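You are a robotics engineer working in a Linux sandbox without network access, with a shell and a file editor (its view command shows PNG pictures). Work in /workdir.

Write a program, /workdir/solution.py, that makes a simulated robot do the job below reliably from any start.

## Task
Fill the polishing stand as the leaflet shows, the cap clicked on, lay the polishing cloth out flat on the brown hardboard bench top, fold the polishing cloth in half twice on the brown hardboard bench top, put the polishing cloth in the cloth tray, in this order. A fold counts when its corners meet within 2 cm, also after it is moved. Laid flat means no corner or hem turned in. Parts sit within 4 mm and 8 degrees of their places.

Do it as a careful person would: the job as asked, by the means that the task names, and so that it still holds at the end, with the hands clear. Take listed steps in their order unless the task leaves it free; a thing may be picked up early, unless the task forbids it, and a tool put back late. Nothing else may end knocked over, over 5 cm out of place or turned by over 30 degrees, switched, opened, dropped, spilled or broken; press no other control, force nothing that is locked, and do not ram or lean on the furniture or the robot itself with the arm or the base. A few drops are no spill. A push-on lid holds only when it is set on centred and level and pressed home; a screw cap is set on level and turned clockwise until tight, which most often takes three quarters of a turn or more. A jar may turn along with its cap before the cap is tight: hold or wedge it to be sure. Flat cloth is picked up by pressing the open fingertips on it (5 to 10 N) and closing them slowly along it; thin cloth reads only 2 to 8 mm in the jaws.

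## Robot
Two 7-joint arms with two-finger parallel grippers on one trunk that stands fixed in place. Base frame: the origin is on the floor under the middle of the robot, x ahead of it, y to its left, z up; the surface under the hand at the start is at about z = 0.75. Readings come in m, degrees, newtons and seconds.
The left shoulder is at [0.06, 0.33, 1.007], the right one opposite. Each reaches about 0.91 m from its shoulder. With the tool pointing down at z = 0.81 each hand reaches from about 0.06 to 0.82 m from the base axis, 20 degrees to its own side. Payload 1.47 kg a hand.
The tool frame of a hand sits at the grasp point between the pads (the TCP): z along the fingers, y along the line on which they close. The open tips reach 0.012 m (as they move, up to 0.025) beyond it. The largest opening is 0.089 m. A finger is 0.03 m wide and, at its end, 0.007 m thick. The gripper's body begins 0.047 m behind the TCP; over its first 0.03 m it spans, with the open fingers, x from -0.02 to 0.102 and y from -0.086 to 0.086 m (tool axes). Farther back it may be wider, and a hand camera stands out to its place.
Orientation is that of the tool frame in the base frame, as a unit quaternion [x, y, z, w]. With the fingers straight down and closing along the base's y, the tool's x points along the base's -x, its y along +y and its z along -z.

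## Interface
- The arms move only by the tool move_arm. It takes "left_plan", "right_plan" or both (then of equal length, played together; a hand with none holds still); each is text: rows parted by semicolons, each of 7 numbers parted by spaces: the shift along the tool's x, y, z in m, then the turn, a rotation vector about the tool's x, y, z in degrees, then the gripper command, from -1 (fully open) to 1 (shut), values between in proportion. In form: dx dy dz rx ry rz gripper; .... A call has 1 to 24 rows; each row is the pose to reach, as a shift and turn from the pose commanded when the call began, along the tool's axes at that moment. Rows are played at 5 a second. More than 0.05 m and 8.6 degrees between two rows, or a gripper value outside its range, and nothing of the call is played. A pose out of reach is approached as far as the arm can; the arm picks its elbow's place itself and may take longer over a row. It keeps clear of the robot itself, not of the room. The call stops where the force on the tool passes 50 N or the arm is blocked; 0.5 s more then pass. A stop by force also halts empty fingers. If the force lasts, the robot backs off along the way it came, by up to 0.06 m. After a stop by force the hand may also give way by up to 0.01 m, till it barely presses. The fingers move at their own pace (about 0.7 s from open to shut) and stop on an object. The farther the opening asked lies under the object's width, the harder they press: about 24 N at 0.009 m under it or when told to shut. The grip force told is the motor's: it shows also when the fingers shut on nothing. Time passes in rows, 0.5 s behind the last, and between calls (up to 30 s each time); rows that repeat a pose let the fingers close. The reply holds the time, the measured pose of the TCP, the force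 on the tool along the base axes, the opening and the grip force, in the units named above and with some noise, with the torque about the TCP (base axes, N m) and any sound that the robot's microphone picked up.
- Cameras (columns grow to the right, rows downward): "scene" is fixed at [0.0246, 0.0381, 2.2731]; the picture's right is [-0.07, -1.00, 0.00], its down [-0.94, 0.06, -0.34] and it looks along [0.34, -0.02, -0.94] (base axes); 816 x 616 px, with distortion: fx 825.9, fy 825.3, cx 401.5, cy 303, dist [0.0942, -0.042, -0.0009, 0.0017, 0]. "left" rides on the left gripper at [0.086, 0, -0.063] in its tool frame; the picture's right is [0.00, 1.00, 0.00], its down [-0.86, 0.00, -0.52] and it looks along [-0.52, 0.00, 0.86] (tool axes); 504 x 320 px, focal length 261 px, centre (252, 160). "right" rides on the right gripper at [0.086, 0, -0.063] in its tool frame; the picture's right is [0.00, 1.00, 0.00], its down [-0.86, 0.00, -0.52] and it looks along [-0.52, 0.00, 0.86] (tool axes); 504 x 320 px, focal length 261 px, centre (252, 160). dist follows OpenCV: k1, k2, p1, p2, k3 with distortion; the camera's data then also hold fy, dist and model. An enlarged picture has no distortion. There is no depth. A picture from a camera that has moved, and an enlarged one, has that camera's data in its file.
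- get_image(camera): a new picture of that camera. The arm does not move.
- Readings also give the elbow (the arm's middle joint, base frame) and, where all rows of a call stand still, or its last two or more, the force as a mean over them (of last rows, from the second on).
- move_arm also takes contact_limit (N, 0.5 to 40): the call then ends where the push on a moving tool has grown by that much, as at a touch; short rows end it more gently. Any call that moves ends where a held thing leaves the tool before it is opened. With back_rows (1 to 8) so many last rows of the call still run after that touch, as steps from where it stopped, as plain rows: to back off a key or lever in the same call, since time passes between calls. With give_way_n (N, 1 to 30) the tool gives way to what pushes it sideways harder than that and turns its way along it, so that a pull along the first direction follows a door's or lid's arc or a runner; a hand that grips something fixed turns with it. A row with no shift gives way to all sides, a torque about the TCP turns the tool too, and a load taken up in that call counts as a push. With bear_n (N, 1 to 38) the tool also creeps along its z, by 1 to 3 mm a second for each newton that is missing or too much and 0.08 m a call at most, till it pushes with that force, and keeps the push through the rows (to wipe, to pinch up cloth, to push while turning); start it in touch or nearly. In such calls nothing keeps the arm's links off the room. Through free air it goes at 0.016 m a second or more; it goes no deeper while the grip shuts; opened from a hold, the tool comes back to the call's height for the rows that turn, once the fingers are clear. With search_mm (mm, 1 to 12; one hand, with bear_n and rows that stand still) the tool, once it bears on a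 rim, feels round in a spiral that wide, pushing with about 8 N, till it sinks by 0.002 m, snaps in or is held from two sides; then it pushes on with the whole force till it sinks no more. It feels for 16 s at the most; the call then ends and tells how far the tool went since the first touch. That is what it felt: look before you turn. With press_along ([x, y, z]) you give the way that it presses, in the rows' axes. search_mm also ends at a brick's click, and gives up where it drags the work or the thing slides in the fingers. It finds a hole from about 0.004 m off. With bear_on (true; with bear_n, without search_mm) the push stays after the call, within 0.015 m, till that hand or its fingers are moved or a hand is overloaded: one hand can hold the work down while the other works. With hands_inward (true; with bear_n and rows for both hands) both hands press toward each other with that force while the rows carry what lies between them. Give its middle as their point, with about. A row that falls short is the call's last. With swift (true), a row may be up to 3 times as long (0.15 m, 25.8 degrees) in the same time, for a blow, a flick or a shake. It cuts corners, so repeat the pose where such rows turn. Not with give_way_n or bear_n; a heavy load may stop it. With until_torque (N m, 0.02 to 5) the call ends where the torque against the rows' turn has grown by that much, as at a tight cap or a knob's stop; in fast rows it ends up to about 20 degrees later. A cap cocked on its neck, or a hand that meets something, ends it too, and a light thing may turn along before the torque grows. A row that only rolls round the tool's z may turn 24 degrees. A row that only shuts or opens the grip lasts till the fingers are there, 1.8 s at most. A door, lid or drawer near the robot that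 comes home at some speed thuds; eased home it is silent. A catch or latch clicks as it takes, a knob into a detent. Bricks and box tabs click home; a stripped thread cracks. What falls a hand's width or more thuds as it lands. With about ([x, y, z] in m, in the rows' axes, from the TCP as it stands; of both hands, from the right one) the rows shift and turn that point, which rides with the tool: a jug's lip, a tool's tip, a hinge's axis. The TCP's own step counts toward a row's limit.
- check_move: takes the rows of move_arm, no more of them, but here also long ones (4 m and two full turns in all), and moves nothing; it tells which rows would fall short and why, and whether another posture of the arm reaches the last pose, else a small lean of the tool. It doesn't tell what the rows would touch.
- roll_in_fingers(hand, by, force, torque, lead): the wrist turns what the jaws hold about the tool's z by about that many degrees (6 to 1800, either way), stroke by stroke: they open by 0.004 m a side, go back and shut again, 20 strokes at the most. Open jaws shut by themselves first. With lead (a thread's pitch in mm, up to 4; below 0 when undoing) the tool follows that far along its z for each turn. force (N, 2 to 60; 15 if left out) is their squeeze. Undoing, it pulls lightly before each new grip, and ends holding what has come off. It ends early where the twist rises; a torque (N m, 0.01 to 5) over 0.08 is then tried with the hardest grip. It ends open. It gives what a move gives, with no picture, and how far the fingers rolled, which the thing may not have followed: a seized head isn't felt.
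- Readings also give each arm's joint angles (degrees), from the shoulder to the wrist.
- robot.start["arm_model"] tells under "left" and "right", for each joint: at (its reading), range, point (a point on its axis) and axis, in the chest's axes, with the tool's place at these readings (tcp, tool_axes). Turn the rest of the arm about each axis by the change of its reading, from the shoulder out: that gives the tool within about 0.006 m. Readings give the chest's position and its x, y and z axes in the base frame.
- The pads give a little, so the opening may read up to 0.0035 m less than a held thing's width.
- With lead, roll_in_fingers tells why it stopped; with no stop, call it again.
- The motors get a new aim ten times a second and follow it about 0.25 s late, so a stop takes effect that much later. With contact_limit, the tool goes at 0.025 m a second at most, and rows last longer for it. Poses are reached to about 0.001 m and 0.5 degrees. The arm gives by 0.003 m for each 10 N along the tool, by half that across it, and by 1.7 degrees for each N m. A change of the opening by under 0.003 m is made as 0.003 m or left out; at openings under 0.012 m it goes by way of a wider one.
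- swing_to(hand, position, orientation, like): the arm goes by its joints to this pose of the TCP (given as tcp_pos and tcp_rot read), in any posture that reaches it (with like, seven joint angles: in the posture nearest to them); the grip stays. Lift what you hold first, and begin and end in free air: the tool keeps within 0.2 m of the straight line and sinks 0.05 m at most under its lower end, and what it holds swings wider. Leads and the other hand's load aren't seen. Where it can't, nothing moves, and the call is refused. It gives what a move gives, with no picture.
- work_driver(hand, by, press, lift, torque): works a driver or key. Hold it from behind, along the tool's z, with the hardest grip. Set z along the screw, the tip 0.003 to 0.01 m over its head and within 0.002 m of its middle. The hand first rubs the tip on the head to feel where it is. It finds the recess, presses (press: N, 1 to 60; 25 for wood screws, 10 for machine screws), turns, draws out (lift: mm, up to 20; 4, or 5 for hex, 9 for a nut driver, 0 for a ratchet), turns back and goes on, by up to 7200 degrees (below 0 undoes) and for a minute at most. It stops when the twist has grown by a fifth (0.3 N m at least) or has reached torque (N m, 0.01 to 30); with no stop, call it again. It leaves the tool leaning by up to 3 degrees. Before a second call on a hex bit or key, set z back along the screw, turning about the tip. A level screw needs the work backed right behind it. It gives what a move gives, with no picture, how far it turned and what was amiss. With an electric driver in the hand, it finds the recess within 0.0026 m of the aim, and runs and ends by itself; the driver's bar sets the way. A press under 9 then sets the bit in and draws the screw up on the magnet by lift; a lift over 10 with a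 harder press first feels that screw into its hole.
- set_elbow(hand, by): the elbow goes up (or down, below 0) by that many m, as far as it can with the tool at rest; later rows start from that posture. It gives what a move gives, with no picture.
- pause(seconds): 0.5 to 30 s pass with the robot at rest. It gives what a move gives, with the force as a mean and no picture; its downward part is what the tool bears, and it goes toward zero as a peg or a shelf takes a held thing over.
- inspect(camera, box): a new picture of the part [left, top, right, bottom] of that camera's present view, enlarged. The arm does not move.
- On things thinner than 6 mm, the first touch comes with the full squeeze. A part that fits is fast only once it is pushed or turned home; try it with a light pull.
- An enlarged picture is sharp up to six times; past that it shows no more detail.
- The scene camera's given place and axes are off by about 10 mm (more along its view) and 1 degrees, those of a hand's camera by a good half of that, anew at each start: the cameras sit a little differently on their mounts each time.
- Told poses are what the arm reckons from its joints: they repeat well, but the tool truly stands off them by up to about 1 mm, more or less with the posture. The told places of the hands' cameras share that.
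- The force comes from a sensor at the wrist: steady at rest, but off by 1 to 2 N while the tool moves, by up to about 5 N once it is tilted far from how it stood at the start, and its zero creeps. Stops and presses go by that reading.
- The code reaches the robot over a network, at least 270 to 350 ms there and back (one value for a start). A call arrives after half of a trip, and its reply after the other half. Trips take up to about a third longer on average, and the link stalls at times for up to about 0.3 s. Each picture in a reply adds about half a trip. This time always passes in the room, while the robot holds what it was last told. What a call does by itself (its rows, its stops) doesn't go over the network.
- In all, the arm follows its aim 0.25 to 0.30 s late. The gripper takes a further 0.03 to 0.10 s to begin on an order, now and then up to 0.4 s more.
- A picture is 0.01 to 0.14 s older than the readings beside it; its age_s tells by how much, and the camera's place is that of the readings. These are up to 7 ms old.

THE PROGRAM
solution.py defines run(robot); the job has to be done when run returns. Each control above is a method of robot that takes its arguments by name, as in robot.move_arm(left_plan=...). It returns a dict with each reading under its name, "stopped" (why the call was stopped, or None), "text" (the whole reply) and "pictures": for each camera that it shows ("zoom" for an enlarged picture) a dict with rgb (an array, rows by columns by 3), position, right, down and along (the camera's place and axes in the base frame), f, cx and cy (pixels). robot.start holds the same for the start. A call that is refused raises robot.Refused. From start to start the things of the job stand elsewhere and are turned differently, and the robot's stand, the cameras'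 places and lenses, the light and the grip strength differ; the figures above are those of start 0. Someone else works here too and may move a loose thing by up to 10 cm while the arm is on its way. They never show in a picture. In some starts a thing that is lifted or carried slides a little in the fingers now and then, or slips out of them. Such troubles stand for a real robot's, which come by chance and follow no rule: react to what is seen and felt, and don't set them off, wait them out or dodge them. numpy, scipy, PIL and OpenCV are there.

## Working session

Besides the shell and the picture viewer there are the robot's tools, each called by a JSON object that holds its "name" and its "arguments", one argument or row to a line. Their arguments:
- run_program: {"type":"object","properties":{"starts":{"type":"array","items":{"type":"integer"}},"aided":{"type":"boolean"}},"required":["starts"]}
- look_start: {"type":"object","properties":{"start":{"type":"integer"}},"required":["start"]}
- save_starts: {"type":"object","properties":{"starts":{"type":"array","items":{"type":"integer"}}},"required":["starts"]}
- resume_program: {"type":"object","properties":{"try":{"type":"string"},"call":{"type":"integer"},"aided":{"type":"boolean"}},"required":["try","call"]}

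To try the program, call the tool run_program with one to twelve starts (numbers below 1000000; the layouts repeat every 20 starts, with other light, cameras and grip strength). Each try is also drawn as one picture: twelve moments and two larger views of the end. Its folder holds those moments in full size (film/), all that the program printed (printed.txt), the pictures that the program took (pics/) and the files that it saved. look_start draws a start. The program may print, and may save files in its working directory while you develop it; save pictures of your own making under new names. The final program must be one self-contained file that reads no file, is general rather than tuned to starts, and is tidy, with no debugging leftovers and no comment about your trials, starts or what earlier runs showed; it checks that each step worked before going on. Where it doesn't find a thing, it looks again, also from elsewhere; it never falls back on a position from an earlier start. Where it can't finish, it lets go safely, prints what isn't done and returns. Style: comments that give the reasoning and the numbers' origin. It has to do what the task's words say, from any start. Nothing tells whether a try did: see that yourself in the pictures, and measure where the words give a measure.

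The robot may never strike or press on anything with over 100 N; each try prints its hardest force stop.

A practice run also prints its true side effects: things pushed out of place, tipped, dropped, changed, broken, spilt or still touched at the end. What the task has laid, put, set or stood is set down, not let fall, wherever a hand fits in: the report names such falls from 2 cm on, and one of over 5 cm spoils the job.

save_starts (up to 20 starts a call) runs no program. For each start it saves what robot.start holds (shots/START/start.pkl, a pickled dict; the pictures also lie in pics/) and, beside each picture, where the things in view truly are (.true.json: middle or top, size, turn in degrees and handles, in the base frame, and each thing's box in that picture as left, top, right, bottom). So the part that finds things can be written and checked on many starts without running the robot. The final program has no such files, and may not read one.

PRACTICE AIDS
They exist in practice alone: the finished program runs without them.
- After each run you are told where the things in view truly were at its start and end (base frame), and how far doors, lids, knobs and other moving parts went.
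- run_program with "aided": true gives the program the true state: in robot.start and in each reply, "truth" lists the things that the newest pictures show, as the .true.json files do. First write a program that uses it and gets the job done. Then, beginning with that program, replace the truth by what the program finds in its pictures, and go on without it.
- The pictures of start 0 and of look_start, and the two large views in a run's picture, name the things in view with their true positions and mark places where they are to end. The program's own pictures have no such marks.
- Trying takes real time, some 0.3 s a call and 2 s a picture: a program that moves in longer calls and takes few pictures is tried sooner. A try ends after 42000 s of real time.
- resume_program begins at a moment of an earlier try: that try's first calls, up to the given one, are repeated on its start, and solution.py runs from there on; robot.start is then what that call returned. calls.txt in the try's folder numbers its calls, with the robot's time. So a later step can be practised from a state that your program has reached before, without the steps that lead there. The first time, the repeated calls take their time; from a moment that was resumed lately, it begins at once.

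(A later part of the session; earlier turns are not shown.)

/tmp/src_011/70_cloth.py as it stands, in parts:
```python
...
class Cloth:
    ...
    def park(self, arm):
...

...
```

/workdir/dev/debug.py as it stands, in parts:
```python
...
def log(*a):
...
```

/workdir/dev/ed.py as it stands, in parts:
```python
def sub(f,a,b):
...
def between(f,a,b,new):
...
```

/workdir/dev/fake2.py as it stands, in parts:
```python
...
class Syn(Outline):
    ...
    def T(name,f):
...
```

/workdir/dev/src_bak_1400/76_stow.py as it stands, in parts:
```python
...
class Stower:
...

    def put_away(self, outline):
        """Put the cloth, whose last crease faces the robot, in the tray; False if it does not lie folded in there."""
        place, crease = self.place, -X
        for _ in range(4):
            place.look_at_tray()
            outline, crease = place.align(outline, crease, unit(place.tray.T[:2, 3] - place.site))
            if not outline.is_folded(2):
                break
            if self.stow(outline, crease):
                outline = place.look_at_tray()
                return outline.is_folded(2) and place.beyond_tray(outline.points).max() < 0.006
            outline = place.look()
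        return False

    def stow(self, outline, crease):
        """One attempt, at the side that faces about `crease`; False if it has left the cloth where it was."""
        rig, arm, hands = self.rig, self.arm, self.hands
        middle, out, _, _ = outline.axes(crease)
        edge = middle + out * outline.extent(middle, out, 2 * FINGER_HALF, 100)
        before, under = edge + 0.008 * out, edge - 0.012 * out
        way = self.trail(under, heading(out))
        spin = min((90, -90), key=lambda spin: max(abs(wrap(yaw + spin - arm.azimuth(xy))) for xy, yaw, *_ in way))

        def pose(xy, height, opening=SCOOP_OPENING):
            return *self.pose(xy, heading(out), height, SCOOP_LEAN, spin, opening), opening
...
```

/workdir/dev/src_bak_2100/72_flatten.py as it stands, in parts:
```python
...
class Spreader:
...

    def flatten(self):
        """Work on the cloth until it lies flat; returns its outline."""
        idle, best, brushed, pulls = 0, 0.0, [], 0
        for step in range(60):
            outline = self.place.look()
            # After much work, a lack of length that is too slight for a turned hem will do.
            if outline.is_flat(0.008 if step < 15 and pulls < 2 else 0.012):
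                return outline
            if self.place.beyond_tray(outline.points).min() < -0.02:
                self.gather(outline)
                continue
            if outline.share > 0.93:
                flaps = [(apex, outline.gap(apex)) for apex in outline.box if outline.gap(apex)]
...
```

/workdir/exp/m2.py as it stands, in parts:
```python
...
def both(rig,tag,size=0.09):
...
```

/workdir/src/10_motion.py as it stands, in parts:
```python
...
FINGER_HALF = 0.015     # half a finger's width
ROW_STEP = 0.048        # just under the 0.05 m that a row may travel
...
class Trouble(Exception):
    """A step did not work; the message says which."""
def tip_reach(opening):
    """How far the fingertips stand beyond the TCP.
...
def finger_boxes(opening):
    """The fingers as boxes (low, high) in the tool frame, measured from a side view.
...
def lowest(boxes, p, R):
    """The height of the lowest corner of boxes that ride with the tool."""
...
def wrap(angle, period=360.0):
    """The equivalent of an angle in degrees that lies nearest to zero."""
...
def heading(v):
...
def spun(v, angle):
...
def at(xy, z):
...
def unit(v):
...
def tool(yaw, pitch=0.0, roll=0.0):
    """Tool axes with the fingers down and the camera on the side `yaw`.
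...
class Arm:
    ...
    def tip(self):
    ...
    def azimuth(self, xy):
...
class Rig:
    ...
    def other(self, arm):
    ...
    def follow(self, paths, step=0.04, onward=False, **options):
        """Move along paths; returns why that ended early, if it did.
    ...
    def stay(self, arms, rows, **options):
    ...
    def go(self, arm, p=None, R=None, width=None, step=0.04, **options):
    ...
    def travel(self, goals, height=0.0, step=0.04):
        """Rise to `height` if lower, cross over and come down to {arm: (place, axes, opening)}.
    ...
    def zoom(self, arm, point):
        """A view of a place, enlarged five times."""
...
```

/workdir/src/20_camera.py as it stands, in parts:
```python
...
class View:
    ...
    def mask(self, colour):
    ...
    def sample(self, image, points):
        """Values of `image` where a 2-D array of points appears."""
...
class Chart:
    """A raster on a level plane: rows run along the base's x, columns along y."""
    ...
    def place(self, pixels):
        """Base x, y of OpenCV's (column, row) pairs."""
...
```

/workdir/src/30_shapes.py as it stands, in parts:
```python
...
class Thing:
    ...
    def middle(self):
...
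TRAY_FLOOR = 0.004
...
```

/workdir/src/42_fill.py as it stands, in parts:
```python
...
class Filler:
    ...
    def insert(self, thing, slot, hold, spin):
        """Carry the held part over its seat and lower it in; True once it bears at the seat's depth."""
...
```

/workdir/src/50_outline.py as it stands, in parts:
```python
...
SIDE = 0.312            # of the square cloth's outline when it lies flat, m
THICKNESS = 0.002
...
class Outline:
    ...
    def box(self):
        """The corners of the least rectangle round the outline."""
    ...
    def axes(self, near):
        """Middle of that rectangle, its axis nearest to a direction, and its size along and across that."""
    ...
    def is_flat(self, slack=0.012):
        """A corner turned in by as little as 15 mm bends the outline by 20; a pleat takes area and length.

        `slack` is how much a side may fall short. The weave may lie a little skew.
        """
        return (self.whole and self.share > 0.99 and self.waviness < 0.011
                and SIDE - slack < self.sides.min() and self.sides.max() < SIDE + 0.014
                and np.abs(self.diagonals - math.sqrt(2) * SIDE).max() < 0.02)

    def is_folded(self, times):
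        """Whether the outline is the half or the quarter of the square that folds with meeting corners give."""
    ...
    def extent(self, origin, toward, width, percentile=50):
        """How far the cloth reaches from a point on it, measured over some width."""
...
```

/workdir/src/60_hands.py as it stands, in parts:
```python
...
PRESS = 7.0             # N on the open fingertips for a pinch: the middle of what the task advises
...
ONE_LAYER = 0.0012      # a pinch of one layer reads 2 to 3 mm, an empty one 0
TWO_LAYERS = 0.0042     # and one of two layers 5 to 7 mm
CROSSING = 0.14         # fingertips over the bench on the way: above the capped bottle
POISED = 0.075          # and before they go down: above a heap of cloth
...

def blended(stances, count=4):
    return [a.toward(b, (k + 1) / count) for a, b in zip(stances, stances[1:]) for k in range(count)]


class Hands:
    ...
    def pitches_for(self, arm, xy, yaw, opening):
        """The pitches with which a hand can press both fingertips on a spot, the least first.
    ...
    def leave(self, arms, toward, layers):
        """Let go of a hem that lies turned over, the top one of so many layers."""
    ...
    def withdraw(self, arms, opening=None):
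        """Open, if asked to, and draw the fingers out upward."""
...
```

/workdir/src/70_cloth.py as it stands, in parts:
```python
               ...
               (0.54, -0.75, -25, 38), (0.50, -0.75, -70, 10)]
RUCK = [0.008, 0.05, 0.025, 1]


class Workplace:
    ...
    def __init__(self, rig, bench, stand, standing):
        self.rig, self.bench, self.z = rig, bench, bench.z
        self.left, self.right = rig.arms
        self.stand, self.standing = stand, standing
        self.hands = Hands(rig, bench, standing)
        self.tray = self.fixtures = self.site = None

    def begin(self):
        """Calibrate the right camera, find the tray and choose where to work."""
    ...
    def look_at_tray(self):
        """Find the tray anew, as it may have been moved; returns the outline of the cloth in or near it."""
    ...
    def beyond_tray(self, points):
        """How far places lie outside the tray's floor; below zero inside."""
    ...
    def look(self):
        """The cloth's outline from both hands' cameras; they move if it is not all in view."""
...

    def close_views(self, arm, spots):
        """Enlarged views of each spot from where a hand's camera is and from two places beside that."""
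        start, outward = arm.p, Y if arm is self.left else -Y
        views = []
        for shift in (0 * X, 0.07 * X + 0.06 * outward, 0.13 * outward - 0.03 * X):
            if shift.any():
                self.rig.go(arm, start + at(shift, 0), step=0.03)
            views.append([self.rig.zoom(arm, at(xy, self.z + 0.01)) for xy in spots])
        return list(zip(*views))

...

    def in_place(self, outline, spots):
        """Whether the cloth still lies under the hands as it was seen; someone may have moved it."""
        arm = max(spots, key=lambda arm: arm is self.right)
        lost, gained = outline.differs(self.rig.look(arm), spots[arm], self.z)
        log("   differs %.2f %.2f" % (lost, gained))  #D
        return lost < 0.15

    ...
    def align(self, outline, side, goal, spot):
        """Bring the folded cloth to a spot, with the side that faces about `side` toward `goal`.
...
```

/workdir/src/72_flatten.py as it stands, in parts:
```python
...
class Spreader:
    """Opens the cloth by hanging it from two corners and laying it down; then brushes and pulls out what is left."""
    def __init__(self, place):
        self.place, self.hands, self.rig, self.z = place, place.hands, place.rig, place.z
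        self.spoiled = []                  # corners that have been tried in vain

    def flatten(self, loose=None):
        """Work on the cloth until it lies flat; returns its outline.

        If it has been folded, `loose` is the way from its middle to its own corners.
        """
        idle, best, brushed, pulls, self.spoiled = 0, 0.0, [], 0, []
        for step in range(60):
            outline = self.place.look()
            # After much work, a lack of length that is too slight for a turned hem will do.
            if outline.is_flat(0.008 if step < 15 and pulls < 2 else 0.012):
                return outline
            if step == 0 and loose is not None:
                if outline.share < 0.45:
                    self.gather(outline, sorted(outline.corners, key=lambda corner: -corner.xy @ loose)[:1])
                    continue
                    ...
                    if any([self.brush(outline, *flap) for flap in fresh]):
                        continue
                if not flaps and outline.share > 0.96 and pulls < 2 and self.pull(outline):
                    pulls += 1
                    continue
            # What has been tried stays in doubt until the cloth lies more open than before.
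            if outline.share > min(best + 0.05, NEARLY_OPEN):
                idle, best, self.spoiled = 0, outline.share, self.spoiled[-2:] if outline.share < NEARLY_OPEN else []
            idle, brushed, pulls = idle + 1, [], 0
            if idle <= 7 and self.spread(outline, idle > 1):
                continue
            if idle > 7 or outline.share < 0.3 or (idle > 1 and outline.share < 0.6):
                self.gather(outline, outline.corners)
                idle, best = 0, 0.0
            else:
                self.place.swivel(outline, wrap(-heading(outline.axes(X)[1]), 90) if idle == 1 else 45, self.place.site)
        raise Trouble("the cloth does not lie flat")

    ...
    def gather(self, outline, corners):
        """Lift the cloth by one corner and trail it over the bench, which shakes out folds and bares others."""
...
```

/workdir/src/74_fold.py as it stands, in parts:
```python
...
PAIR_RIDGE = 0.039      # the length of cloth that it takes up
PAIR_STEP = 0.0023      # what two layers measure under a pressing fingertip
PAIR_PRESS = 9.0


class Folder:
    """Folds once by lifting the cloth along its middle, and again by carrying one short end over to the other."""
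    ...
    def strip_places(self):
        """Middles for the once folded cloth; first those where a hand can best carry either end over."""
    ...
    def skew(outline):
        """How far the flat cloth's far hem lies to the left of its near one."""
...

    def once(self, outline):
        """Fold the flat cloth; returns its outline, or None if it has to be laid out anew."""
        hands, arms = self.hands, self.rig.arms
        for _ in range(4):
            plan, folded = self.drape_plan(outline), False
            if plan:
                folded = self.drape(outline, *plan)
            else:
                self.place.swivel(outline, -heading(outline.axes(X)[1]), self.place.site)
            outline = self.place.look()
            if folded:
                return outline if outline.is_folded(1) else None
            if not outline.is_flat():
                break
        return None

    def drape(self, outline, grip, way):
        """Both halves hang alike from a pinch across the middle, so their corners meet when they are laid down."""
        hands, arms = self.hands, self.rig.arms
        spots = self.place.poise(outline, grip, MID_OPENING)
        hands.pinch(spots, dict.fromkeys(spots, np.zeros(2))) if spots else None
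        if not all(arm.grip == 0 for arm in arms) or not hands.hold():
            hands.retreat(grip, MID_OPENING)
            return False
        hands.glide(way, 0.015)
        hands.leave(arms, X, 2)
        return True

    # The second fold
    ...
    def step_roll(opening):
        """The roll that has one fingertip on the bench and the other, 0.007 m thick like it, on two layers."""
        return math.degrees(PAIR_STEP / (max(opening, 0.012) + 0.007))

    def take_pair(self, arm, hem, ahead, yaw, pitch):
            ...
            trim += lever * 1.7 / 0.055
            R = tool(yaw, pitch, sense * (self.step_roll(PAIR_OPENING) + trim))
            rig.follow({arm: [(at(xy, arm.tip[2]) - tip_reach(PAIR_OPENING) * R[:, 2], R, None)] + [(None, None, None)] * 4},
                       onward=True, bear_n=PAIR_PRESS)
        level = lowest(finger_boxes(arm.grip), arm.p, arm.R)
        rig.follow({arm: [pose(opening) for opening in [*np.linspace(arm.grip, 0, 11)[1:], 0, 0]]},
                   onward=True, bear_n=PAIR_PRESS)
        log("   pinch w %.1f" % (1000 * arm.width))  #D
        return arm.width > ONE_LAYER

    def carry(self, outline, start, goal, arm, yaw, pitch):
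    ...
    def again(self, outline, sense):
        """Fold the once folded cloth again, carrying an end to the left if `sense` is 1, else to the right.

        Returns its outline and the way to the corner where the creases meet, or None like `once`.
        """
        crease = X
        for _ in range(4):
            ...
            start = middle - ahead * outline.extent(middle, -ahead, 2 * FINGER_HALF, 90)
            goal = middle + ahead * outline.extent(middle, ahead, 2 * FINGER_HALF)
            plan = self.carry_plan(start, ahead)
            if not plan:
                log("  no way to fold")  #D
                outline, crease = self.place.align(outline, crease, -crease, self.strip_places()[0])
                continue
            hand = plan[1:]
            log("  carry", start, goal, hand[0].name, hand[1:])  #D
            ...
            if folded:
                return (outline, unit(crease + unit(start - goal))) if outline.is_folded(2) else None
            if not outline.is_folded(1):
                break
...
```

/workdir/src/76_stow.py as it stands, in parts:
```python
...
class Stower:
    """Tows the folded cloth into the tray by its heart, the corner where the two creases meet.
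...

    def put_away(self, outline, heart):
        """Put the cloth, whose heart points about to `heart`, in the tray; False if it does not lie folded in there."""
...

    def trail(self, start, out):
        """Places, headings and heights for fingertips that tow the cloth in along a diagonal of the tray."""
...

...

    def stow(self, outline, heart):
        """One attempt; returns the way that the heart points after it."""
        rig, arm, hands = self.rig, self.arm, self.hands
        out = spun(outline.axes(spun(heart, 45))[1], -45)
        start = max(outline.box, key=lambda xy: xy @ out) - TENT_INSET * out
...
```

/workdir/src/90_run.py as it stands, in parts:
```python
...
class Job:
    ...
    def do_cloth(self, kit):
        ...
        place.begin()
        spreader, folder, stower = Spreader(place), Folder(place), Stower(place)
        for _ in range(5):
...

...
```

```bash
cd /workdir; grep -h "RESULT" runs/103_start*/log.txt | awk '{print $3,$5,$6,"G",$(NF-5)}' | sort -n | tr '\n' ';'; echo; grep -h "landed" runs/103_start14[0-2]/log.txt | head -20 | tr '\n' ';'; cat dev/build.py; cat dev/debug.py; cat dev/ed.py; sed -n 1,15p src/10_motion.py
```

```text
3.4 L2 R-6 G 15;
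   landed l h 2.9 F 6 r h 1.2 F 5;   landed l h 0.9 F 8 r h 1.2 F 8;   landed l h 3.4 F 6 r h 1.1 F 14;   landed l h 2.8 F 6 r h 2.5 F 6;   landed l h 2.5 F 6 r h 1.8 F 6;   landed l h 0.7 F 7 r h 1.1 F 7;   landed l h 1.3 F 9 r h 1.2 F 9;   landed l h 1.7 F 8 r h 2.0 F 8;   landed r h 7.3 F 7;   landed l h 5.1 F 10;   landed l h 3.4 F 5 r h 2.6 F 5;   landed l h 3.1 F 8 r h 3.2 F 6;   landed l h 1.1 F 6 r h 2.6 F 6;   landed l h 1.2 F 8 r h 2.4 F 6;   landed r h 0.8 F 8;   landed l h 1.2 F 8 r h 1.0 F 6;   landed l h 0.9 F 10 r h 1.3 F 7;   landed l h 1.7 F 9 r h 2.0 F 7;   landed l h 3.2 F 8;   landed l h 3.0 F 7 r h 2.4 F 5;"""build.py [exp/file.py ...]: join the sources (and an experiment) into solution.py; lines ending in #D are for experiments only"""
import sys,glob,re
parts=[open(f).read().strip('\n') for f in sorted(glob.glob('/workdir/src/*.py'))]
if len(sys.argv)>1:
    parts.append(open('/workdir/dev/debug.py').read())
    parts+= [open(f).read() for f in sys.argv[1:]]
else:
    parts=['\n'.join(l for l in p.split('\n') if not l.rstrip().endswith('#D')) for p in parts]
open('/workdir/solution.py','w').write('\n\n\n'.join(parts).rstrip('\n')+'\n')
compile(open('/workdir/solution.py').read(),'solution.py','exec')
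import pickle, os, time
np.set_printoptions(precision=4, suppress=True, linewidth=200)
def dump(name, obj):
    pickle.dump(obj, open(name + '.pkl', 'wb'))
def truth(reply, name):
    return [t for t in reply.get('truth', []) if t['name'] == name]
def show(arm, tag=''):
    print(tag, arm.name, 'p', arm.p, 'yaw %.1f' % heading(arm.R[:, 0]), 'z', arm.R[:, 2], 'w %.4f' % arm.width, 'F', arm.force, 'q', arm.joints)
class Timed:
    def __init__(s, robot): s.r=robot; s.start=robot.start; s.Refused=robot.Refused; s.log=[]; s.clock=0
    def __getattr__(s, n):
        f=getattr(s.r,n)
        def g(**k):
            t=time.time(); r=f(**k); c=r.get('clock',s.clock)
            s.log.append((n,round(time.time()-t,1),round(c-s.clock,1))); s.clock=c
            return r
        return g
_log = open('log.txt', 'w')
def log(*a):
    print(*a, file=_log); _log.flush()
def show(arm, tag=''):
    log(tag, arm.name, 'p', arm.p, 'yaw %.1f' % heading(arm.R[:, 0]), 'w %.4f' % arm.width, 'F', arm.force, 'q', arm.joints.round().astype(int))
def resume_start(robot):
    """a resumed program's start lacks the arm model"""
    if 'arm_model' not in robot.start:
        robot.start['arm_model'] = pickle.load(open('/workdir/shots/0/start.pkl', 'rb'))['arm_model']
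        if 'left_tcp_pos' not in robot.start:
            robot.start.update(robot.pause(seconds=0.5))
def cloth_truth(robot, tag, camera='scene'):
    r = robot.get_image(camera=camera); c = truth(r, 'polishing cloth')
    if c: log(tag, 'own', c[0]['own_corners'], 'open', c[0]['lies_open'], 'top', c[0]['top_z'], {k:v for k,v in c[0].items() if k not in ('own_corners','lies_open','top_z','name','corners')})
    return (c[0] if c else None), r

REC=[]
def record(robot):
    """keep every picture with the truth beside it; log stops"""
    look, play = Rig.look, Rig.play
    class Tap:
        def __init__(s): s.start=robot.start; s.Refused=robot.Refused; s.n=0; s.last=None
        def __getattr__(s, name):
            f=getattr(robot,name)
            def g(**k):
                try: r=f(**k)
                except robot.Refused as e:
                    log('   REFUSED',name,e); raise
                s.n+=1; s.last=r
                if r.get('stopped') and 'contact_limit' not in k and 'search_mm' not in k: log('   STOP call',s.n,r['stopped'][:110])
                if 'heard' in r.get('text',''): log('   HEARD call',s.n,r.get('heard'),[l for l in r['text'].split('\n') if 'heard' in l])
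                return r
            return g
    tap=Tap()
    def look2(rig, arm):
        v=look(rig,arm); r=tap.last
        REC.append(dict(n=tap.n,arm=arm.name,pic=r['pictures'][arm.name],w=arm.width,truth=r.get('truth',[]),mount=arm.mount.copy(),bench=arm.bench))
        return v
    Rig.look=look2
    return tap

START_NO={(0.444, 0.3534): 0, (0.4466, 0.2643): 1, (0.3981, 0.3147): 2, (0.4156, 0.4625): 3, (0.2696, 0.6718): 4, (0.382, 0.2616): 5, (0.3504, 0.4794): 6, (0.4366, 0.459): 7, (0.3668, 0.4252): 8, (0.4635, 0.4424): 9, (0.4086, 0.2178): 10, (0.3868, 0.2539): 11, (0.4096, 0.4556): 12, (0.3576, 0.2939): 13, (0.3585, 0.293): 14, (0.4745, 0.3374): 15, (0.4254, 0.4139): 16, (0.4508, 0.2736): 17, (0.4539, 0.4523): 18, (0.3817, 0.262): 19}
KNOWN={9: ([0.0035, -0.0018, 0.0229, -0.0064, 0.0025, -0.0015], [0.0024, 0.0001, 0.0194, -0.0029, 0.0046, 0.0081], [0.5843, 0.4941, 0.7499]), 8: ([0.0027, -0.0024, 0.0037, 0.0023, -0.0011, -0.0001], [0.0043, 0.0018, 0.005, -0.0115, 0.0068, 0.0024], [0.635, 0.5453, 0.7493]), 7: ([-0.0069, 0.0035, -0.004, -0.0045, -0.0096, 0.0035], [-0.0011, -0.0082, -0.0055, 0.008, -0.0088, 0.0033], [0.5349, 0.5437, 0.7496]), 1: ([0.0038, -0.0044, 0.0007, -0.0043, 0.0072, 0.0057], [0.0012, -0.0053, 0.0081, 0.0004, 0.0001, -0.0174], [0.5834, 0.3451, 0.7503]), 0: ([0.0001, 0.004, -0.0035, -0.0121, 0.0007, -0.0014], [-0.0038, 0.0015, 0.0036, 0.0011, -0.0076, 0.0024], [0.5847, 0.3448, 0.7503]), 5: ([-0.0018, -0.0022, 0.0058, 0.0114, 0.0087, 0.0011], [-0.0042, 0.0005, 0.0047, 0.002, 0.0036, 0.0105], [0.5856, 0.3452, 0.7506]), 2: ([0.0001, -0.0001, 0.0092, 0.0046, -0.0127, -0.0071], [0.0027, 0.0049, 0.0024, -0.0055, -0.0057, 0.003], [0.5341, 0.3951, 0.7504]), 11: ([0.0013, -0.001, 0.0083, 0.0016, -0.0007, -0.0066], [0.0041, -0.0022, -0.0041, -0.0076,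 -0.0023, 0.0016], [0.634, 0.3455, 0.7501]), 4: ([-0.0006, 0.0042, 0.0036, 0.0008, 0.0077, 0.0074], [-0.0035, -0.0016, -0.002, -0.001, -0.0031, 0.0107], [0.6362, 0.394, 0.7498]), 10: ([-0.0005, 0.0011, 0.0034, 0.0008, -0.006, -0.0057], [-0.0009, 0.0022, 0.0077, 0.0023, 0.0063, 0.0046], [0.6351, 0.3458, 0.7503]), 6: ([0.0034, -0.003, -0.0003, 0.0078, 0.011, -0.0148], [-0.0006, -0.0074, 0.0115, -0.0095, -0.0021, -0.0025], [0.6358, 0.5457, 0.7504]), 12: ([0.0015, 0.0035, 0.0174, -0.0057, 0.0011, 0.0021], [-0.0002, -0.001, -0.0016, -0.0039, 0.0112, -0.0158], [0.5848, 0.4443, 0.7506])}
def start_no(robot):
    p=np.array(robot.start['left_tcp_pos'][:2]); return min(START_NO.items(),key=lambda e:np.linalg.norm(p-e[0]))[1]
def sub(f,a,b):
    f='/workdir/'+f; s=open(f).read(); assert a in s,(f,a[:60]); open(f,'w').write(s.replace(a,b,1))
def between(f,a,b,new):
    f='/workdir/'+f; s=open(f).read(); i=s.index(a); j=s.index(b,i) if b else len(s); open(f,'w').write(s[:i]+new+s[j:])
import copy
import itertools
import math
import re
from functools import cached_property

import cv2
import numpy as np
from scipy import ndimage, optimize, spatial
from scipy.spatial.transform import Rotation

# ----------------------------------------------------------------------------
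# Motion
# ----------------------------------------------------------------------------
awk: cmd. line:1: (FILENAME=- FNR=2) fatal: attempt to access field -2
```

```bash
cd /workdir; grep -h "RESULT skew" runs/103_start*/log.txt | awk '{print $3,$5,$6,"G",$(NF-5)}' | sort -n | tr '\n' ';'; echo; grep -h "RESULT" runs/103_start*/log.txt | grep -v skew; grep -h "FLAT cyc" runs/103_start*/log.txt | awk '{printf "c%s:%s/%ss ",$3,$5,$7}'
```

```text
-16.4 L-7 R15 G 37;-14.1 L-7 R5 G 14;-12.7 L-5 R7 G 14;-12.4 L-8 R12 G 19;-9.3 L-6 R10 G 17;-6.7 L-5 R4 G 13;-6.2 L-5 R7 G 11;-5.8 L-3 R6 G 23;-5.5 L-3 R8 G 14;-5.4 L-3 R8 G 13;-4.9 L-2 R8 G 17;-4.2 L-4 R5 G 8;-3.6 L-1 R3 G 14;-3.2 L-4 R12 G 18;-2.3 L3 R-2 G 27;-1.3 L-21 R4 G 30;-0.3 L-1 R6 G 12;2.5 L0 R2 G 10;2.6 L3 R-1 G 8;2.7 L1 R-4 G 18;3.4 L2 R-6 G 15;4.6 L4 R-3 G 15;5.0 L6 R-1 G 9;6.4 L4 R-2 G 9;7.6 L7 R-3 G 10;8.1 L5 R-8 G 28;8.7 L7 R-3 G 9;8.9 L8 R-10 G 10;9.6 L10 R-4 G 26;12.8 L9 R-5 G 34;12.8 L9 R-7 G 13;15.7 L8 R-9 G 209;
RESULT ruck spoiled
RESULT ruck spoiled
RESULT ruck spoiled
RESULT ruck spoiled
RESULT ruck spoiled
RESULT ruck spoiled
RESULT ruck spoiled
RESULT ruck spoiled
RESULT ruck spoiled
c0:10/324s c1:11/369s c2:2/35s c3:17/657s ccycle',cycle,'steps',Watch.n-k,'took:/s c0:14/496s c1:6/198s c2:6/175s c3:4/109s c4:7/240s c5:2/20s ccycle',cycle,'steps',Watch.n-k,'took:/s c0:10/332s c1:7/240s c2:9/312s c3:3/55s c4:2/21s c5:8/260s ccycle',cycle,'steps',Watch.n-k,'took:/s c0:3/87s c1:6/185s c2:18/624s c3:8/278s c4:8/195s ccycle',cycle,'steps',Watch.n-k,'took:/s c0:10/372s c1:15/474s ccycle',cycle,'steps',Watch.n-k,'took:/s c0:9/290s c1:16/516s c2:9/298s c3:2/19s c4:3/62s ccycle',cycle,'steps',Watch.n-k,'took:/s c0:7/224s c1:8/292s c2:14/510s ccycle',cycle,'steps',Watch.n-k,'took:/s c0:15/606s ccycle',cycle,'steps',Watch.n-k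,'took:/s c0:18/714s ccycle',cycle,'steps',Watch.n-k,'took:/s c0:4/127s c1:6/215s c2:9/329s c3:16/571s ccycle',cycle,'steps',Watch.n-k,'took:/s c0:3/93s c1:8/273s c2:11/421s c3:9/309s ccycle',cycle,'steps',Watch.n-k,'took:/s c0:3/84s 
```

```bash
cd /workdir; cp -r src dev/src_bak_0310; cat > src/71_corners.py <<'E'
# ----------------------------------------------------------------------------
# The cloth's corners
# ----------------------------------------------------------------------------

# A corner that has lain creased keeps a curl. Pointing down it is rolled under when its layer is laid
# down, and pointing up it stands off from the others; the outline shows neither.
FLAT_CURL = 0.0085      # height of a tip from which on it is bent back before folding
STACK_CURL = 0.0175     # the folded cloth's top tip may stand so high and still meet the bottom one
LAYER = PAIR_STEP / 2   # what one layer measures under a pressing fingertip


def weave(view, xy, z):
    """A picture's detail of about a millimetre, with even contrast."""
    millimetre = 0.001 * view.f / np.linalg.norm(view.place - at(xy, z))

    def smooth(image, size):
        return cv2.GaussianBlur(image, (0, 0), size * millimetre)

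    grey = np.log(view.rgb.astype(np.float32) + 8).mean(axis=2)
    detail = smooth(grey, 0.4) - smooth(grey, 2)
    return detail / np.sqrt(smooth(detail ** 2, 1.5) + 1e-6)


def tip_height(views, corner, out, z, depth):
    """How high the cloth's tip stands that lies at most `depth` behind a corner of the outline.

    At each place the cloth has the height at which three views agree best about its weave.
    """
    chart = Chart(corner - 0.01 * out - 0.035, corner - 0.01 * out + 0.035, 0.0005)
    heights, weaves, agreement = np.arange(-0.004, 0.04, 0.001), [weave(view, corner, z) for view in views], []
    for height in heights:
        points = chart.points(z + height)
        samples = [view.sample(image, points) for view, image in zip(views, weaves)]
        cloth = np.min([view.sample(view.mask("yellow"), points) for view in views], axis=0) > 0.5
        agreement.append(cloth * cv2.GaussianBlur(sum(a * b for a, b in itertools.combinations(samples, 2)) / 3, (0, 0), 4))
    relief = np.where(np.max(agreement, axis=0) > 0.33, heights[np.argmax(agreement, axis=0)], -1.0)
    # False matches make specks of under 2.5 mm. Waves in the hems lie further in than the tip.
    relief, along = ndimage.grey_opening(relief, size=(5, 5)), (chart.points(z)[..., :2] - corner) @ out
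    return max(0.0, relief.flat[np.argmax(relief + along * 0.02 / max(depth, 0.02) - (along < -depth))])


class Corners:
    """Looks closely at the corners, feels them, and bends back those that curl."""

    def __init__(self, place):
        self.place, self.hands, self.rig, self.z = place, place.hands, place.rig, place.z

    def heights(self, outline, arm, corners, level, depth):
        """The heights of these tips, from enlarged views where a hand's camera is and at two places beside that."""
        start, outward, views = arm.p, Y if arm is self.rig.left else -Y, []
        for shift in (0 * X, 0.07 * X + 0.06 * outward, 0.01 * X + 0.13 * outward):
            if shift.any():
                self.rig.go(arm, start + at(shift, 0), step=0.03)
            views.append([self.rig.zoom(arm, at(xy, level + 0.01)) for xy in corners])
        self.spy(outline, arm, corners, views)  #D
        return [tip_height(triple, xy, unit(xy - outline.box.mean(axis=0)), level, depth)
                for xy, triple in zip(corners, zip(*views))]

    def spy(self, *a):  #D
        pass  #D

    def uncurl(self, outline, least):
        """Bend back the tips of the flat cloth that stand higher than `least`; False if there are none."""
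        curled, quad = [], sorted(outline.quad, key=lambda xy: -xy[1])
        for arm, corners in zip(self.rig.arms, (quad[:2], quad[2:])):
            heights = self.heights(outline, arm, corners, self.z, 0.014)
            log("  tips", arm.name, *["%s %.0f" % ((1000 * (xy - outline.middle)).round(), 1000 * h) for xy, h in zip(corners, heights)])  #D
            curled += [xy for xy, height in zip(corners, heights) if height > least]
        for xy in curled:
            # Opening again spreads the arch, so that the corner lies where it did.
            self.ruck(outline, xy, 0.006, self.z + THICKNESS, [0.045, 0.015, 0.045])
        return bool(curled)

    def settle(self, outline, level, look):
        """See to it that the folded cloth's four corners meet; returns its outline, or None if they do not."""
        for attempt in range(3):
            if not outline.is_folded(2):
                break
            apex = min(outline.box, key=lambda xy: xy @ self.place.heart)
            arm = self.rig.left if level == self.z and apex[1] > outline.middle[1] else self.rig.right
            height, = self.heights(outline, arm, [apex], level, 0.04)
            log("  top tip %.0f" % (1000 * height))  #D
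            if height < STACK_CURL:
                return outline if self.feels_even(outline, apex, level) else None
            if attempt < 2:
                # Here the fingers stay shut: opening would push the inner layers back.
                self.ruck(outline, apex, 0.009, level + 4 * THICKNESS, [0.035, 0.016])
                outline = look()
        return None

    def hand_for(self, spots, out, opening):
        """The arm and the tool's axes with which the fingers, one behind the other along `out`, can bear on all spots."""
        options = []
        for arm, side in itertools.product(self.rig.arms, (90, -90)):
            twist = wrap(heading(out) + side - arm.azimuth(spots[0]))
            yaw = arm.azimuth(spots[0]) + twist
            pitches = set.intersection(*[set(self.hands.pitches_for(arm, xy, yaw, opening)) for xy in spots])
            options += [(abs(pitch) / 15 + np.linalg.norm(spots[0] - arm.shoulder) + abs(twist) / 500, arm, tool(yaw, pitch))
                        for pitch in pitches]
        return min(options, key=lambda option: option[0], default=(0, None, None))[1:]

    def ruck(self, outline, corner, inset, level, openings):
        """Bend a tip the other way by pushing it up into an arch; pressing alone does not undo a curl.

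        The outer finger bears `inset` behind the outline's corner, where the cloth would lie at `level`.
        """
        rig, out, wide = self.rig, unit(corner - outline.box.mean(axis=0)), openings[0]
        spot = corner - (inset + wide / 2) * out
        run_in = spot - 0.015 * out
        arm, R = self.hand_for([spot, run_in], out, wide)
        log("  ruck", arm and arm.name, corner)  #D
        if not arm:
            return
        rig.park(rig.other(arm))
        rig.travel({arm: poised(run_in, self.z + POISED, R, wide)}, self.z + CROSSING, ROW_STEP)
        # Coming in low from behind lays a steep tip outward; from above it might be turned in.
        if (self.place.in_place(outline, {arm: spot}) and not
                rig.follow({arm: [poised(xy, level + 0.004, R, wide) for xy in (run_in, spot)]}, 0.01, onward=True)):
            rig.stay([arm], 6, onward=True, bear_n=PRESS)
            level = lowest(finger_boxes(wide), arm.p, arm.R)
            widths = [width for a, b in zip(openings, openings[1:]) for width in (*np.linspace(a, b, 6)[1:], b)]
            rig.follow({arm: [poised(spot - out * (wide - width) / 2, level, R, width) for width in widths]},
                       onward=True, bear_n=PRESS)
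        self.hands.withdraw([arm])

    def feels_even(self, outline, apex, level):
        """Whether the folded cloth is no thicker behind its open corner than in its middle.

        A corner that is turned in under the top layer cannot be seen, but it makes a fifth layer.
        """
        rig, out = self.rig, unit(apex - outline.box.mean(axis=0))
        spots = [apex - far * out for far in (0.075, 0.04, 0.028)]
        arm, R = self.hand_for(spots, out, 0.0)
        if not arm:
            return True
        rig.park(rig.other(arm))
        rig.travel({arm: poised(spots[0], self.z + POISED, R, 0.0)}, self.z + CROSSING, ROW_STEP)
        felt = []
        for xy in spots:
            rig.follow({arm: [poised(xy, level + height, R, 0.0) for height in (0.025, 0.009)]}, 0.012, onward=True)
            rig.stay([arm], 10, onward=True, bear_n=2.0)
            felt.append(arm.p[2])
            a = lowest(finger_boxes(0.0), arm.p, arm.R) - level, arm.force[2]  #D
            rig.stay([arm], 8, onward=True, bear_n=5.0)  #D
            log("   felt %.2f F %.1f   %.2f F %.1f" % (1000 * a[0], a[1], 1000 * (lowest(finger_boxes(0.0), arm.p, arm.R) - level), arm.force[2]), "pitch %.0f" % math.degrees(math.acos(-R[2, 2])))  #D
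            rig.go(arm, at(arm.p, arm.p[2] + 0.02), step=0.01)
        self.hands.withdraw([arm])
        return max(felt[1:]) - felt[0] < 0.6 * LAYER
E
python3 - <<'E'
import sys; sys.path.insert(0,'/workdir/dev')
from ed import *
sub('src/70_cloth.py','RUCK = [0.008, 0.05, 0.025, 1]\n','')
between('src/70_cloth.py','    def close_views(','    def in_place(','')
sub('src/70_cloth.py',"        self.tray = self.fixtures = self.site = None\n","        self.tray = self.fixtures = self.site = None\n        self.heart = None                  # the way from the folded cloth's middle to its creases\n")
sub('src/60_hands.py','''def blended(''','''def poised(xy, z, R, opening):
    """The pose and opening that have the lowest edge of the fingertips at a height over a place."""
    p = at(xy - tip_reach(opening) * R[:2, 2], 0)
    return at(p, z - lowest(finger_boxes(opening), p, R)), R, opening


def blended(''')
sub('src/74_fold.py','PAIR_STEP = 0.0023      # what two layers measure under a pressing fingertip\n','')
sub('src/71_corners.py','LAYER = PAIR_STEP / 2   # what one layer measures under a pressing fingertip\n','')
sub('src/60_hands.py','CROSSING = 0.14 ','LAYER = 0.00115         # what a layer measures under a pressing fingertip\nCROSSING = 0.14 ')
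sub('src/74_fold.py','math.degrees(PAIR_STEP /','math.degrees(2 * LAYER /')
E
grep -n "TWO_LAYERS" src/*.py
```

```text
src/60_hands.py:8:TWO_LAYERS = 0.0042     # and one of two layers 5 to 7 mm
```

```bash
cd /workdir; python3 - <<'E'
import sys; sys.path.insert(0,'/workdir/dev')
from ed import *
sub('src/71_corners.py','relief + along * 0.02 / max(depth, 0.02) - (along < -depth)','relief + 0.7 * along - (along < -depth)')
sub('src/60_hands.py','TWO_LAYERS = 0.0042     # and one of two layers 5 to 7 mm\n','')
sub('src/74_fold.py','PAIR_PRESS = 9.0\n','''PAIR_PRESS = 9.0
PAIR_WIDTHS = (0.0063, 0.010)   # a ridge of both layers; a thinner one lacks the bottom layer, a thicker one is crumpled
OVERSHOOT = 0.0035      # towing draws the upper layers back from the open corner, so they are laid that much further out
''')
sub('src/74_fold.py','        return arm.width > ONE_LAYER\n','        return PAIR_WIDTHS[0] < arm.width < PAIR_WIDTHS[1]\n')
sub('src/74_fold.py','''    def once(self, outline):
        """Fold the flat cloth; returns its outline, or None if it has to be laid out anew."""
        hands, arms = self.hands, self.rig.arms
''','''    def twice(self, outline):
        """Fold the flat cloth twice; returns its outline, or None if it has to be laid out anew."""
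        # The end where the bottom layer stands out is carried: only there does a pinch take both.
        sense = -1 if self.skew(outline) > 0 else 1
        outline = self.once(outline)
        return outline and self.again(outline, sense)

    def once(self, outline):
''')
sub('src/74_fold.py','''        hands.leave(arms, X, 2)
''','''        hands.leave(arms, X, 2)
        self.place.heart = X
''')
sub('src/74_fold.py','''        """Fold the once folded cloth again, carrying an end to the left if `sense` is 1, else to the right.

        Returns its outline and the way to the corner where the creases meet, or None like `once`.
        """
''','''        """Fold the once folded cloth again, carrying an end to the left if `sense` is 1, else to the right."""
''')
sub('src/74_fold.py','''            goal = middle + ahead * outline.extent(middle, ahead, 2 * FINGER_HALF)
''','''            goal = middle + ahead * outline.extent(middle, ahead, 2 * FINGER_HALF) + OVERSHOOT * (ahead - crease)
''')
sub('src/74_fold.py','''                return (outline, unit(crease + unit(start - goal))) if outline.is_folded(2) else None
''','''                self.place.heart = unit(crease - ahead)
                return outline
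''')
sub('src/74_fold.py','''                outline, crease = self.place.align(outline, crease, -crease, self.strip_places()[0])
''','''                outline, crease = self.place.align(outline, crease, -crease, self.strip_places()[0])
                self.place.heart = crease
''')
# flatten
sub('src/72_flatten.py','''    def flatten(self, loose=None):
        """Work on the cloth until it lies flat; returns its outline.

        If it has been folded, `loose` is the way from its middle to its own corners.
        """
        idle, best, brushed, pulls, self.spoiled = 0, 0.0, [], 0, []
''','''    def flatten(self):
        """Work on the cloth until it lies flat; returns its outline."""
        idle, best, brushed, pulls, rucks, self.spoiled = 0, 0.0, [], 0, 0, []
        heart, self.place.heart = self.place.heart, None
''')
sub('src/72_flatten.py','''                return outline
            if step == 0 and loose is not None:
                if outline.share < 0.45:
                    self.gather(outline, sorted(outline.corners, key=lambda corner: -corner.xy @ loose)[:1])
''','''                if rucks == len(FLAT_CURLS) or not self.corners.uncurl(outline, FLAT_CURLS[rucks]):
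                    return outline
                rucks += 1
                continue
            # Folds are undone from the cloth's own corners, which lie across from the creases.
            if step == 0 and heart is not None:
                if outline.share < 0.45:
                    self.gather(outline, sorted(outline.corners, key=lambda corner: corner.xy @ heart)[:1])
''')
sub('src/72_flatten.py','idle, brushed, pulls = idle + 1, [], 0','idle, brushed, pulls, rucks = idle + 1, [], 0, 0')
sub('src/72_flatten.py','''        self.spoiled = []                  # corners''','''        self.corners = Corners(place)
        self.spoiled = []                  # corners''')
sub('src/71_corners.py','FLAT_CURL = 0.0085      # height of a tip from which on it is bent back before folding','FLAT_CURLS = (0.0085, 0.0085, 0.0115)   # a higher tip is bent back before folding; round by round')
sub('src/50_outline.py','''        `slack` is how much a side may fall short. The weave may lie a little skew.
''','''        `slack` is how much a side may fall short. The weave may lie skew by half as much again.
''')
sub('src/50_outline.py','''np.abs(self.diagonals - math.sqrt(2) * SIDE).max() < 0.02)''','''np.abs(self.diagonals - math.sqrt(2) * SIDE).max() < 0.02 and np.ptp(self.diagonals) < 2.1 * slack)''')
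# stow
between('src/76_stow.py','    def put_away(','    def trail(','''    def put_away(self, outline):
        """Put the folded cloth in the tray; False if it does not lie in there with its corners together."""
        place = self.place
        place.look_at_tray()
        for _ in range(4):
            if place.beyond_tray(outline.middle) > 0.04:
                toward = unit(place.tray.T[:2, 3] - place.site)
                outline, side = place.align(outline, spun(place.heart, 45), spun(toward, 45), place.site)
                place.heart = spun(side, -45)
                if not outline.is_folded(2):
                    return False
            place.heart = self.stow(outline)
            outline = place.look_at_tray()
            if self.inside(outline):
                outline = Corners(place).settle(outline, self.z + TRAY_FLOOR, place.look_at_tray)
                return bool(outline) and self.inside(outline)
            if not outline.whole or place.beyond_tray(outline.middle) > 0.04:
                outline = place.look()
        return False

    def inside(self, outline):
        return outline.whole and self.place.beyond_tray(outline.points).max() < 0.006

''')
sub('src/76_stow.py','def stow(self, outline, heart):','def stow(self, outline):')
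sub('src/76_stow.py','out = spun(outline.axes(spun(heart, 45))[1], -45)','out = spun(outline.axes(spun(self.place.heart, 45))[1], -45)')
between('src/90_run.py','        spreader, folder, stower =','        raise Trouble("the cloth does','''        for _ in range(12):
            self.done = 1
            outline = Spreader(place).flatten()
            self.done = 2
            outline = Folder(place).twice(outline)
            outline = outline and Corners(place).settle(outline, place.z, place.look)
            if outline:
                self.done = 3
                if Stower(place).put_away(outline):
                    self.done = 4
                    return
''')
E
sed -n '/def carry(/,/def spy/p' src/74_fold.py | head -12; cat dev/fake4.py | head -30; cat dev/state.py
```

```text
    def carry(self, outline, start, goal, arm, yaw, pitch):
        """One attempt to carry the end at `start` over to that at `goal`; False if it was not taken."""
        rig, hands, ahead = self.rig, self.hands, unit(goal - start)
        xy = start + (PAIR_OPENING / 2 - BEYOND_HEM) * ahead
        R = tool(yaw, pitch, self.step_roll(PAIR_OPENING) * np.sign(ahead @ direction(yaw + 90)))
        rig.park(rig.other(arm))
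        rig.travel({arm: (at(xy, self.z + POISED) - tip_reach(PAIR_OPENING) * R[:, 2], R, PAIR_OPENING)}, self.z + CROSSING, ROW_STEP)
        if not (self.place.in_place(outline, {arm: xy}) and self.take_pair(arm, start, ahead, yaw, pitch)):
            hands.withdraw([arm], PAIR_OPENING)
            return False
        R, held, end = tool(yaw, pitch), arm.tip[:2], goal - PAIR_RIDGE * ahead

exec(open('/workdir/dev/fake2.py').read().split("if __name__")[0])
for n in map(int,sys.argv[1:]):
    log=lambda *a:None
    c=setup(n); home(c); fo=Folder(c); o=Syn(c.site,0.156,0.156,3); t=time.process_time(); res=[]
    log=lambda *a:res.append(a)
    p=fo.drape_plan(o)
    if not p: print(n,'NO',c.site); continue
    spot=c.site+res[-1][1]; P=[fo.carry_plan(spot-a*SIDE/2,a) for a in(Y,-Y)]
    print(n,'site',c.site.round(2),'spot',spot.round(2),res[-1][2:],[q and (round(q[0],2),q[1].name,round(q[2]),q[3]) for q in P],'cpu %.1f'%(time.process_time()-t))
"""state.py run starts...: what a resumed cloth experiment needs, from that run's records"""
exec(open('/workdir/dev/load.py').read())
log=lambda *a:None
run=sys.argv[1]
for n in sys.argv[2:]:
    d='/workdir/runs/%s_start%s/'%(run,n); rec=pickle.load(open(d+'rec.pkl','rb')); txt=open(d+'log.txt').read().split('\n')
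    nums=lambda l:[float(x) for x in re.findall(r'-?\d+\.\d*(?:e-?\d+)?',l)]
    last=lambda k:nums([l for l in txt if l.startswith(k)][-1])
    st=last('stand'); tr=last('tray ['); z=last('calibrate')[6]
    arm=lambda a:[q for q in rec if q['arm']==a]
    mount={a:arm(a)[-1]['mount'] for a in('left','right')}; col={a:arm(a)[-1]['bench'] for a in('left','right')}
    V=lambda a,k:[View(q['pic'],mount[a],q['w'],col[a]) for q in arm(a)[:k]]
    b=Bench(); b.z=z; stand=Thing(STAND,frame(st[:3],turn(UP,st[3]))); L=V('left',10); b.add(L); b.find_leaflet(L,stand); b.add(V('right',6))
    clocks={int(l.split()[0]):float(l.split()[1]) for l in open(d+'calls.txt') if l[0].isdigit()}
    pickle.dump(dict(mount=mount,col=col,z=z,stand=stand.T,tray=frame(at(tr[:2],z),turn(UP,tr[2])),site=np.array(last('site')[:2]),bench={k:v for k,v in vars(b).items() if k!='chart'},clocks=clocks),open('/workdir/dev/state/%s_%s.pkl'%(run,n),'wb'))
```

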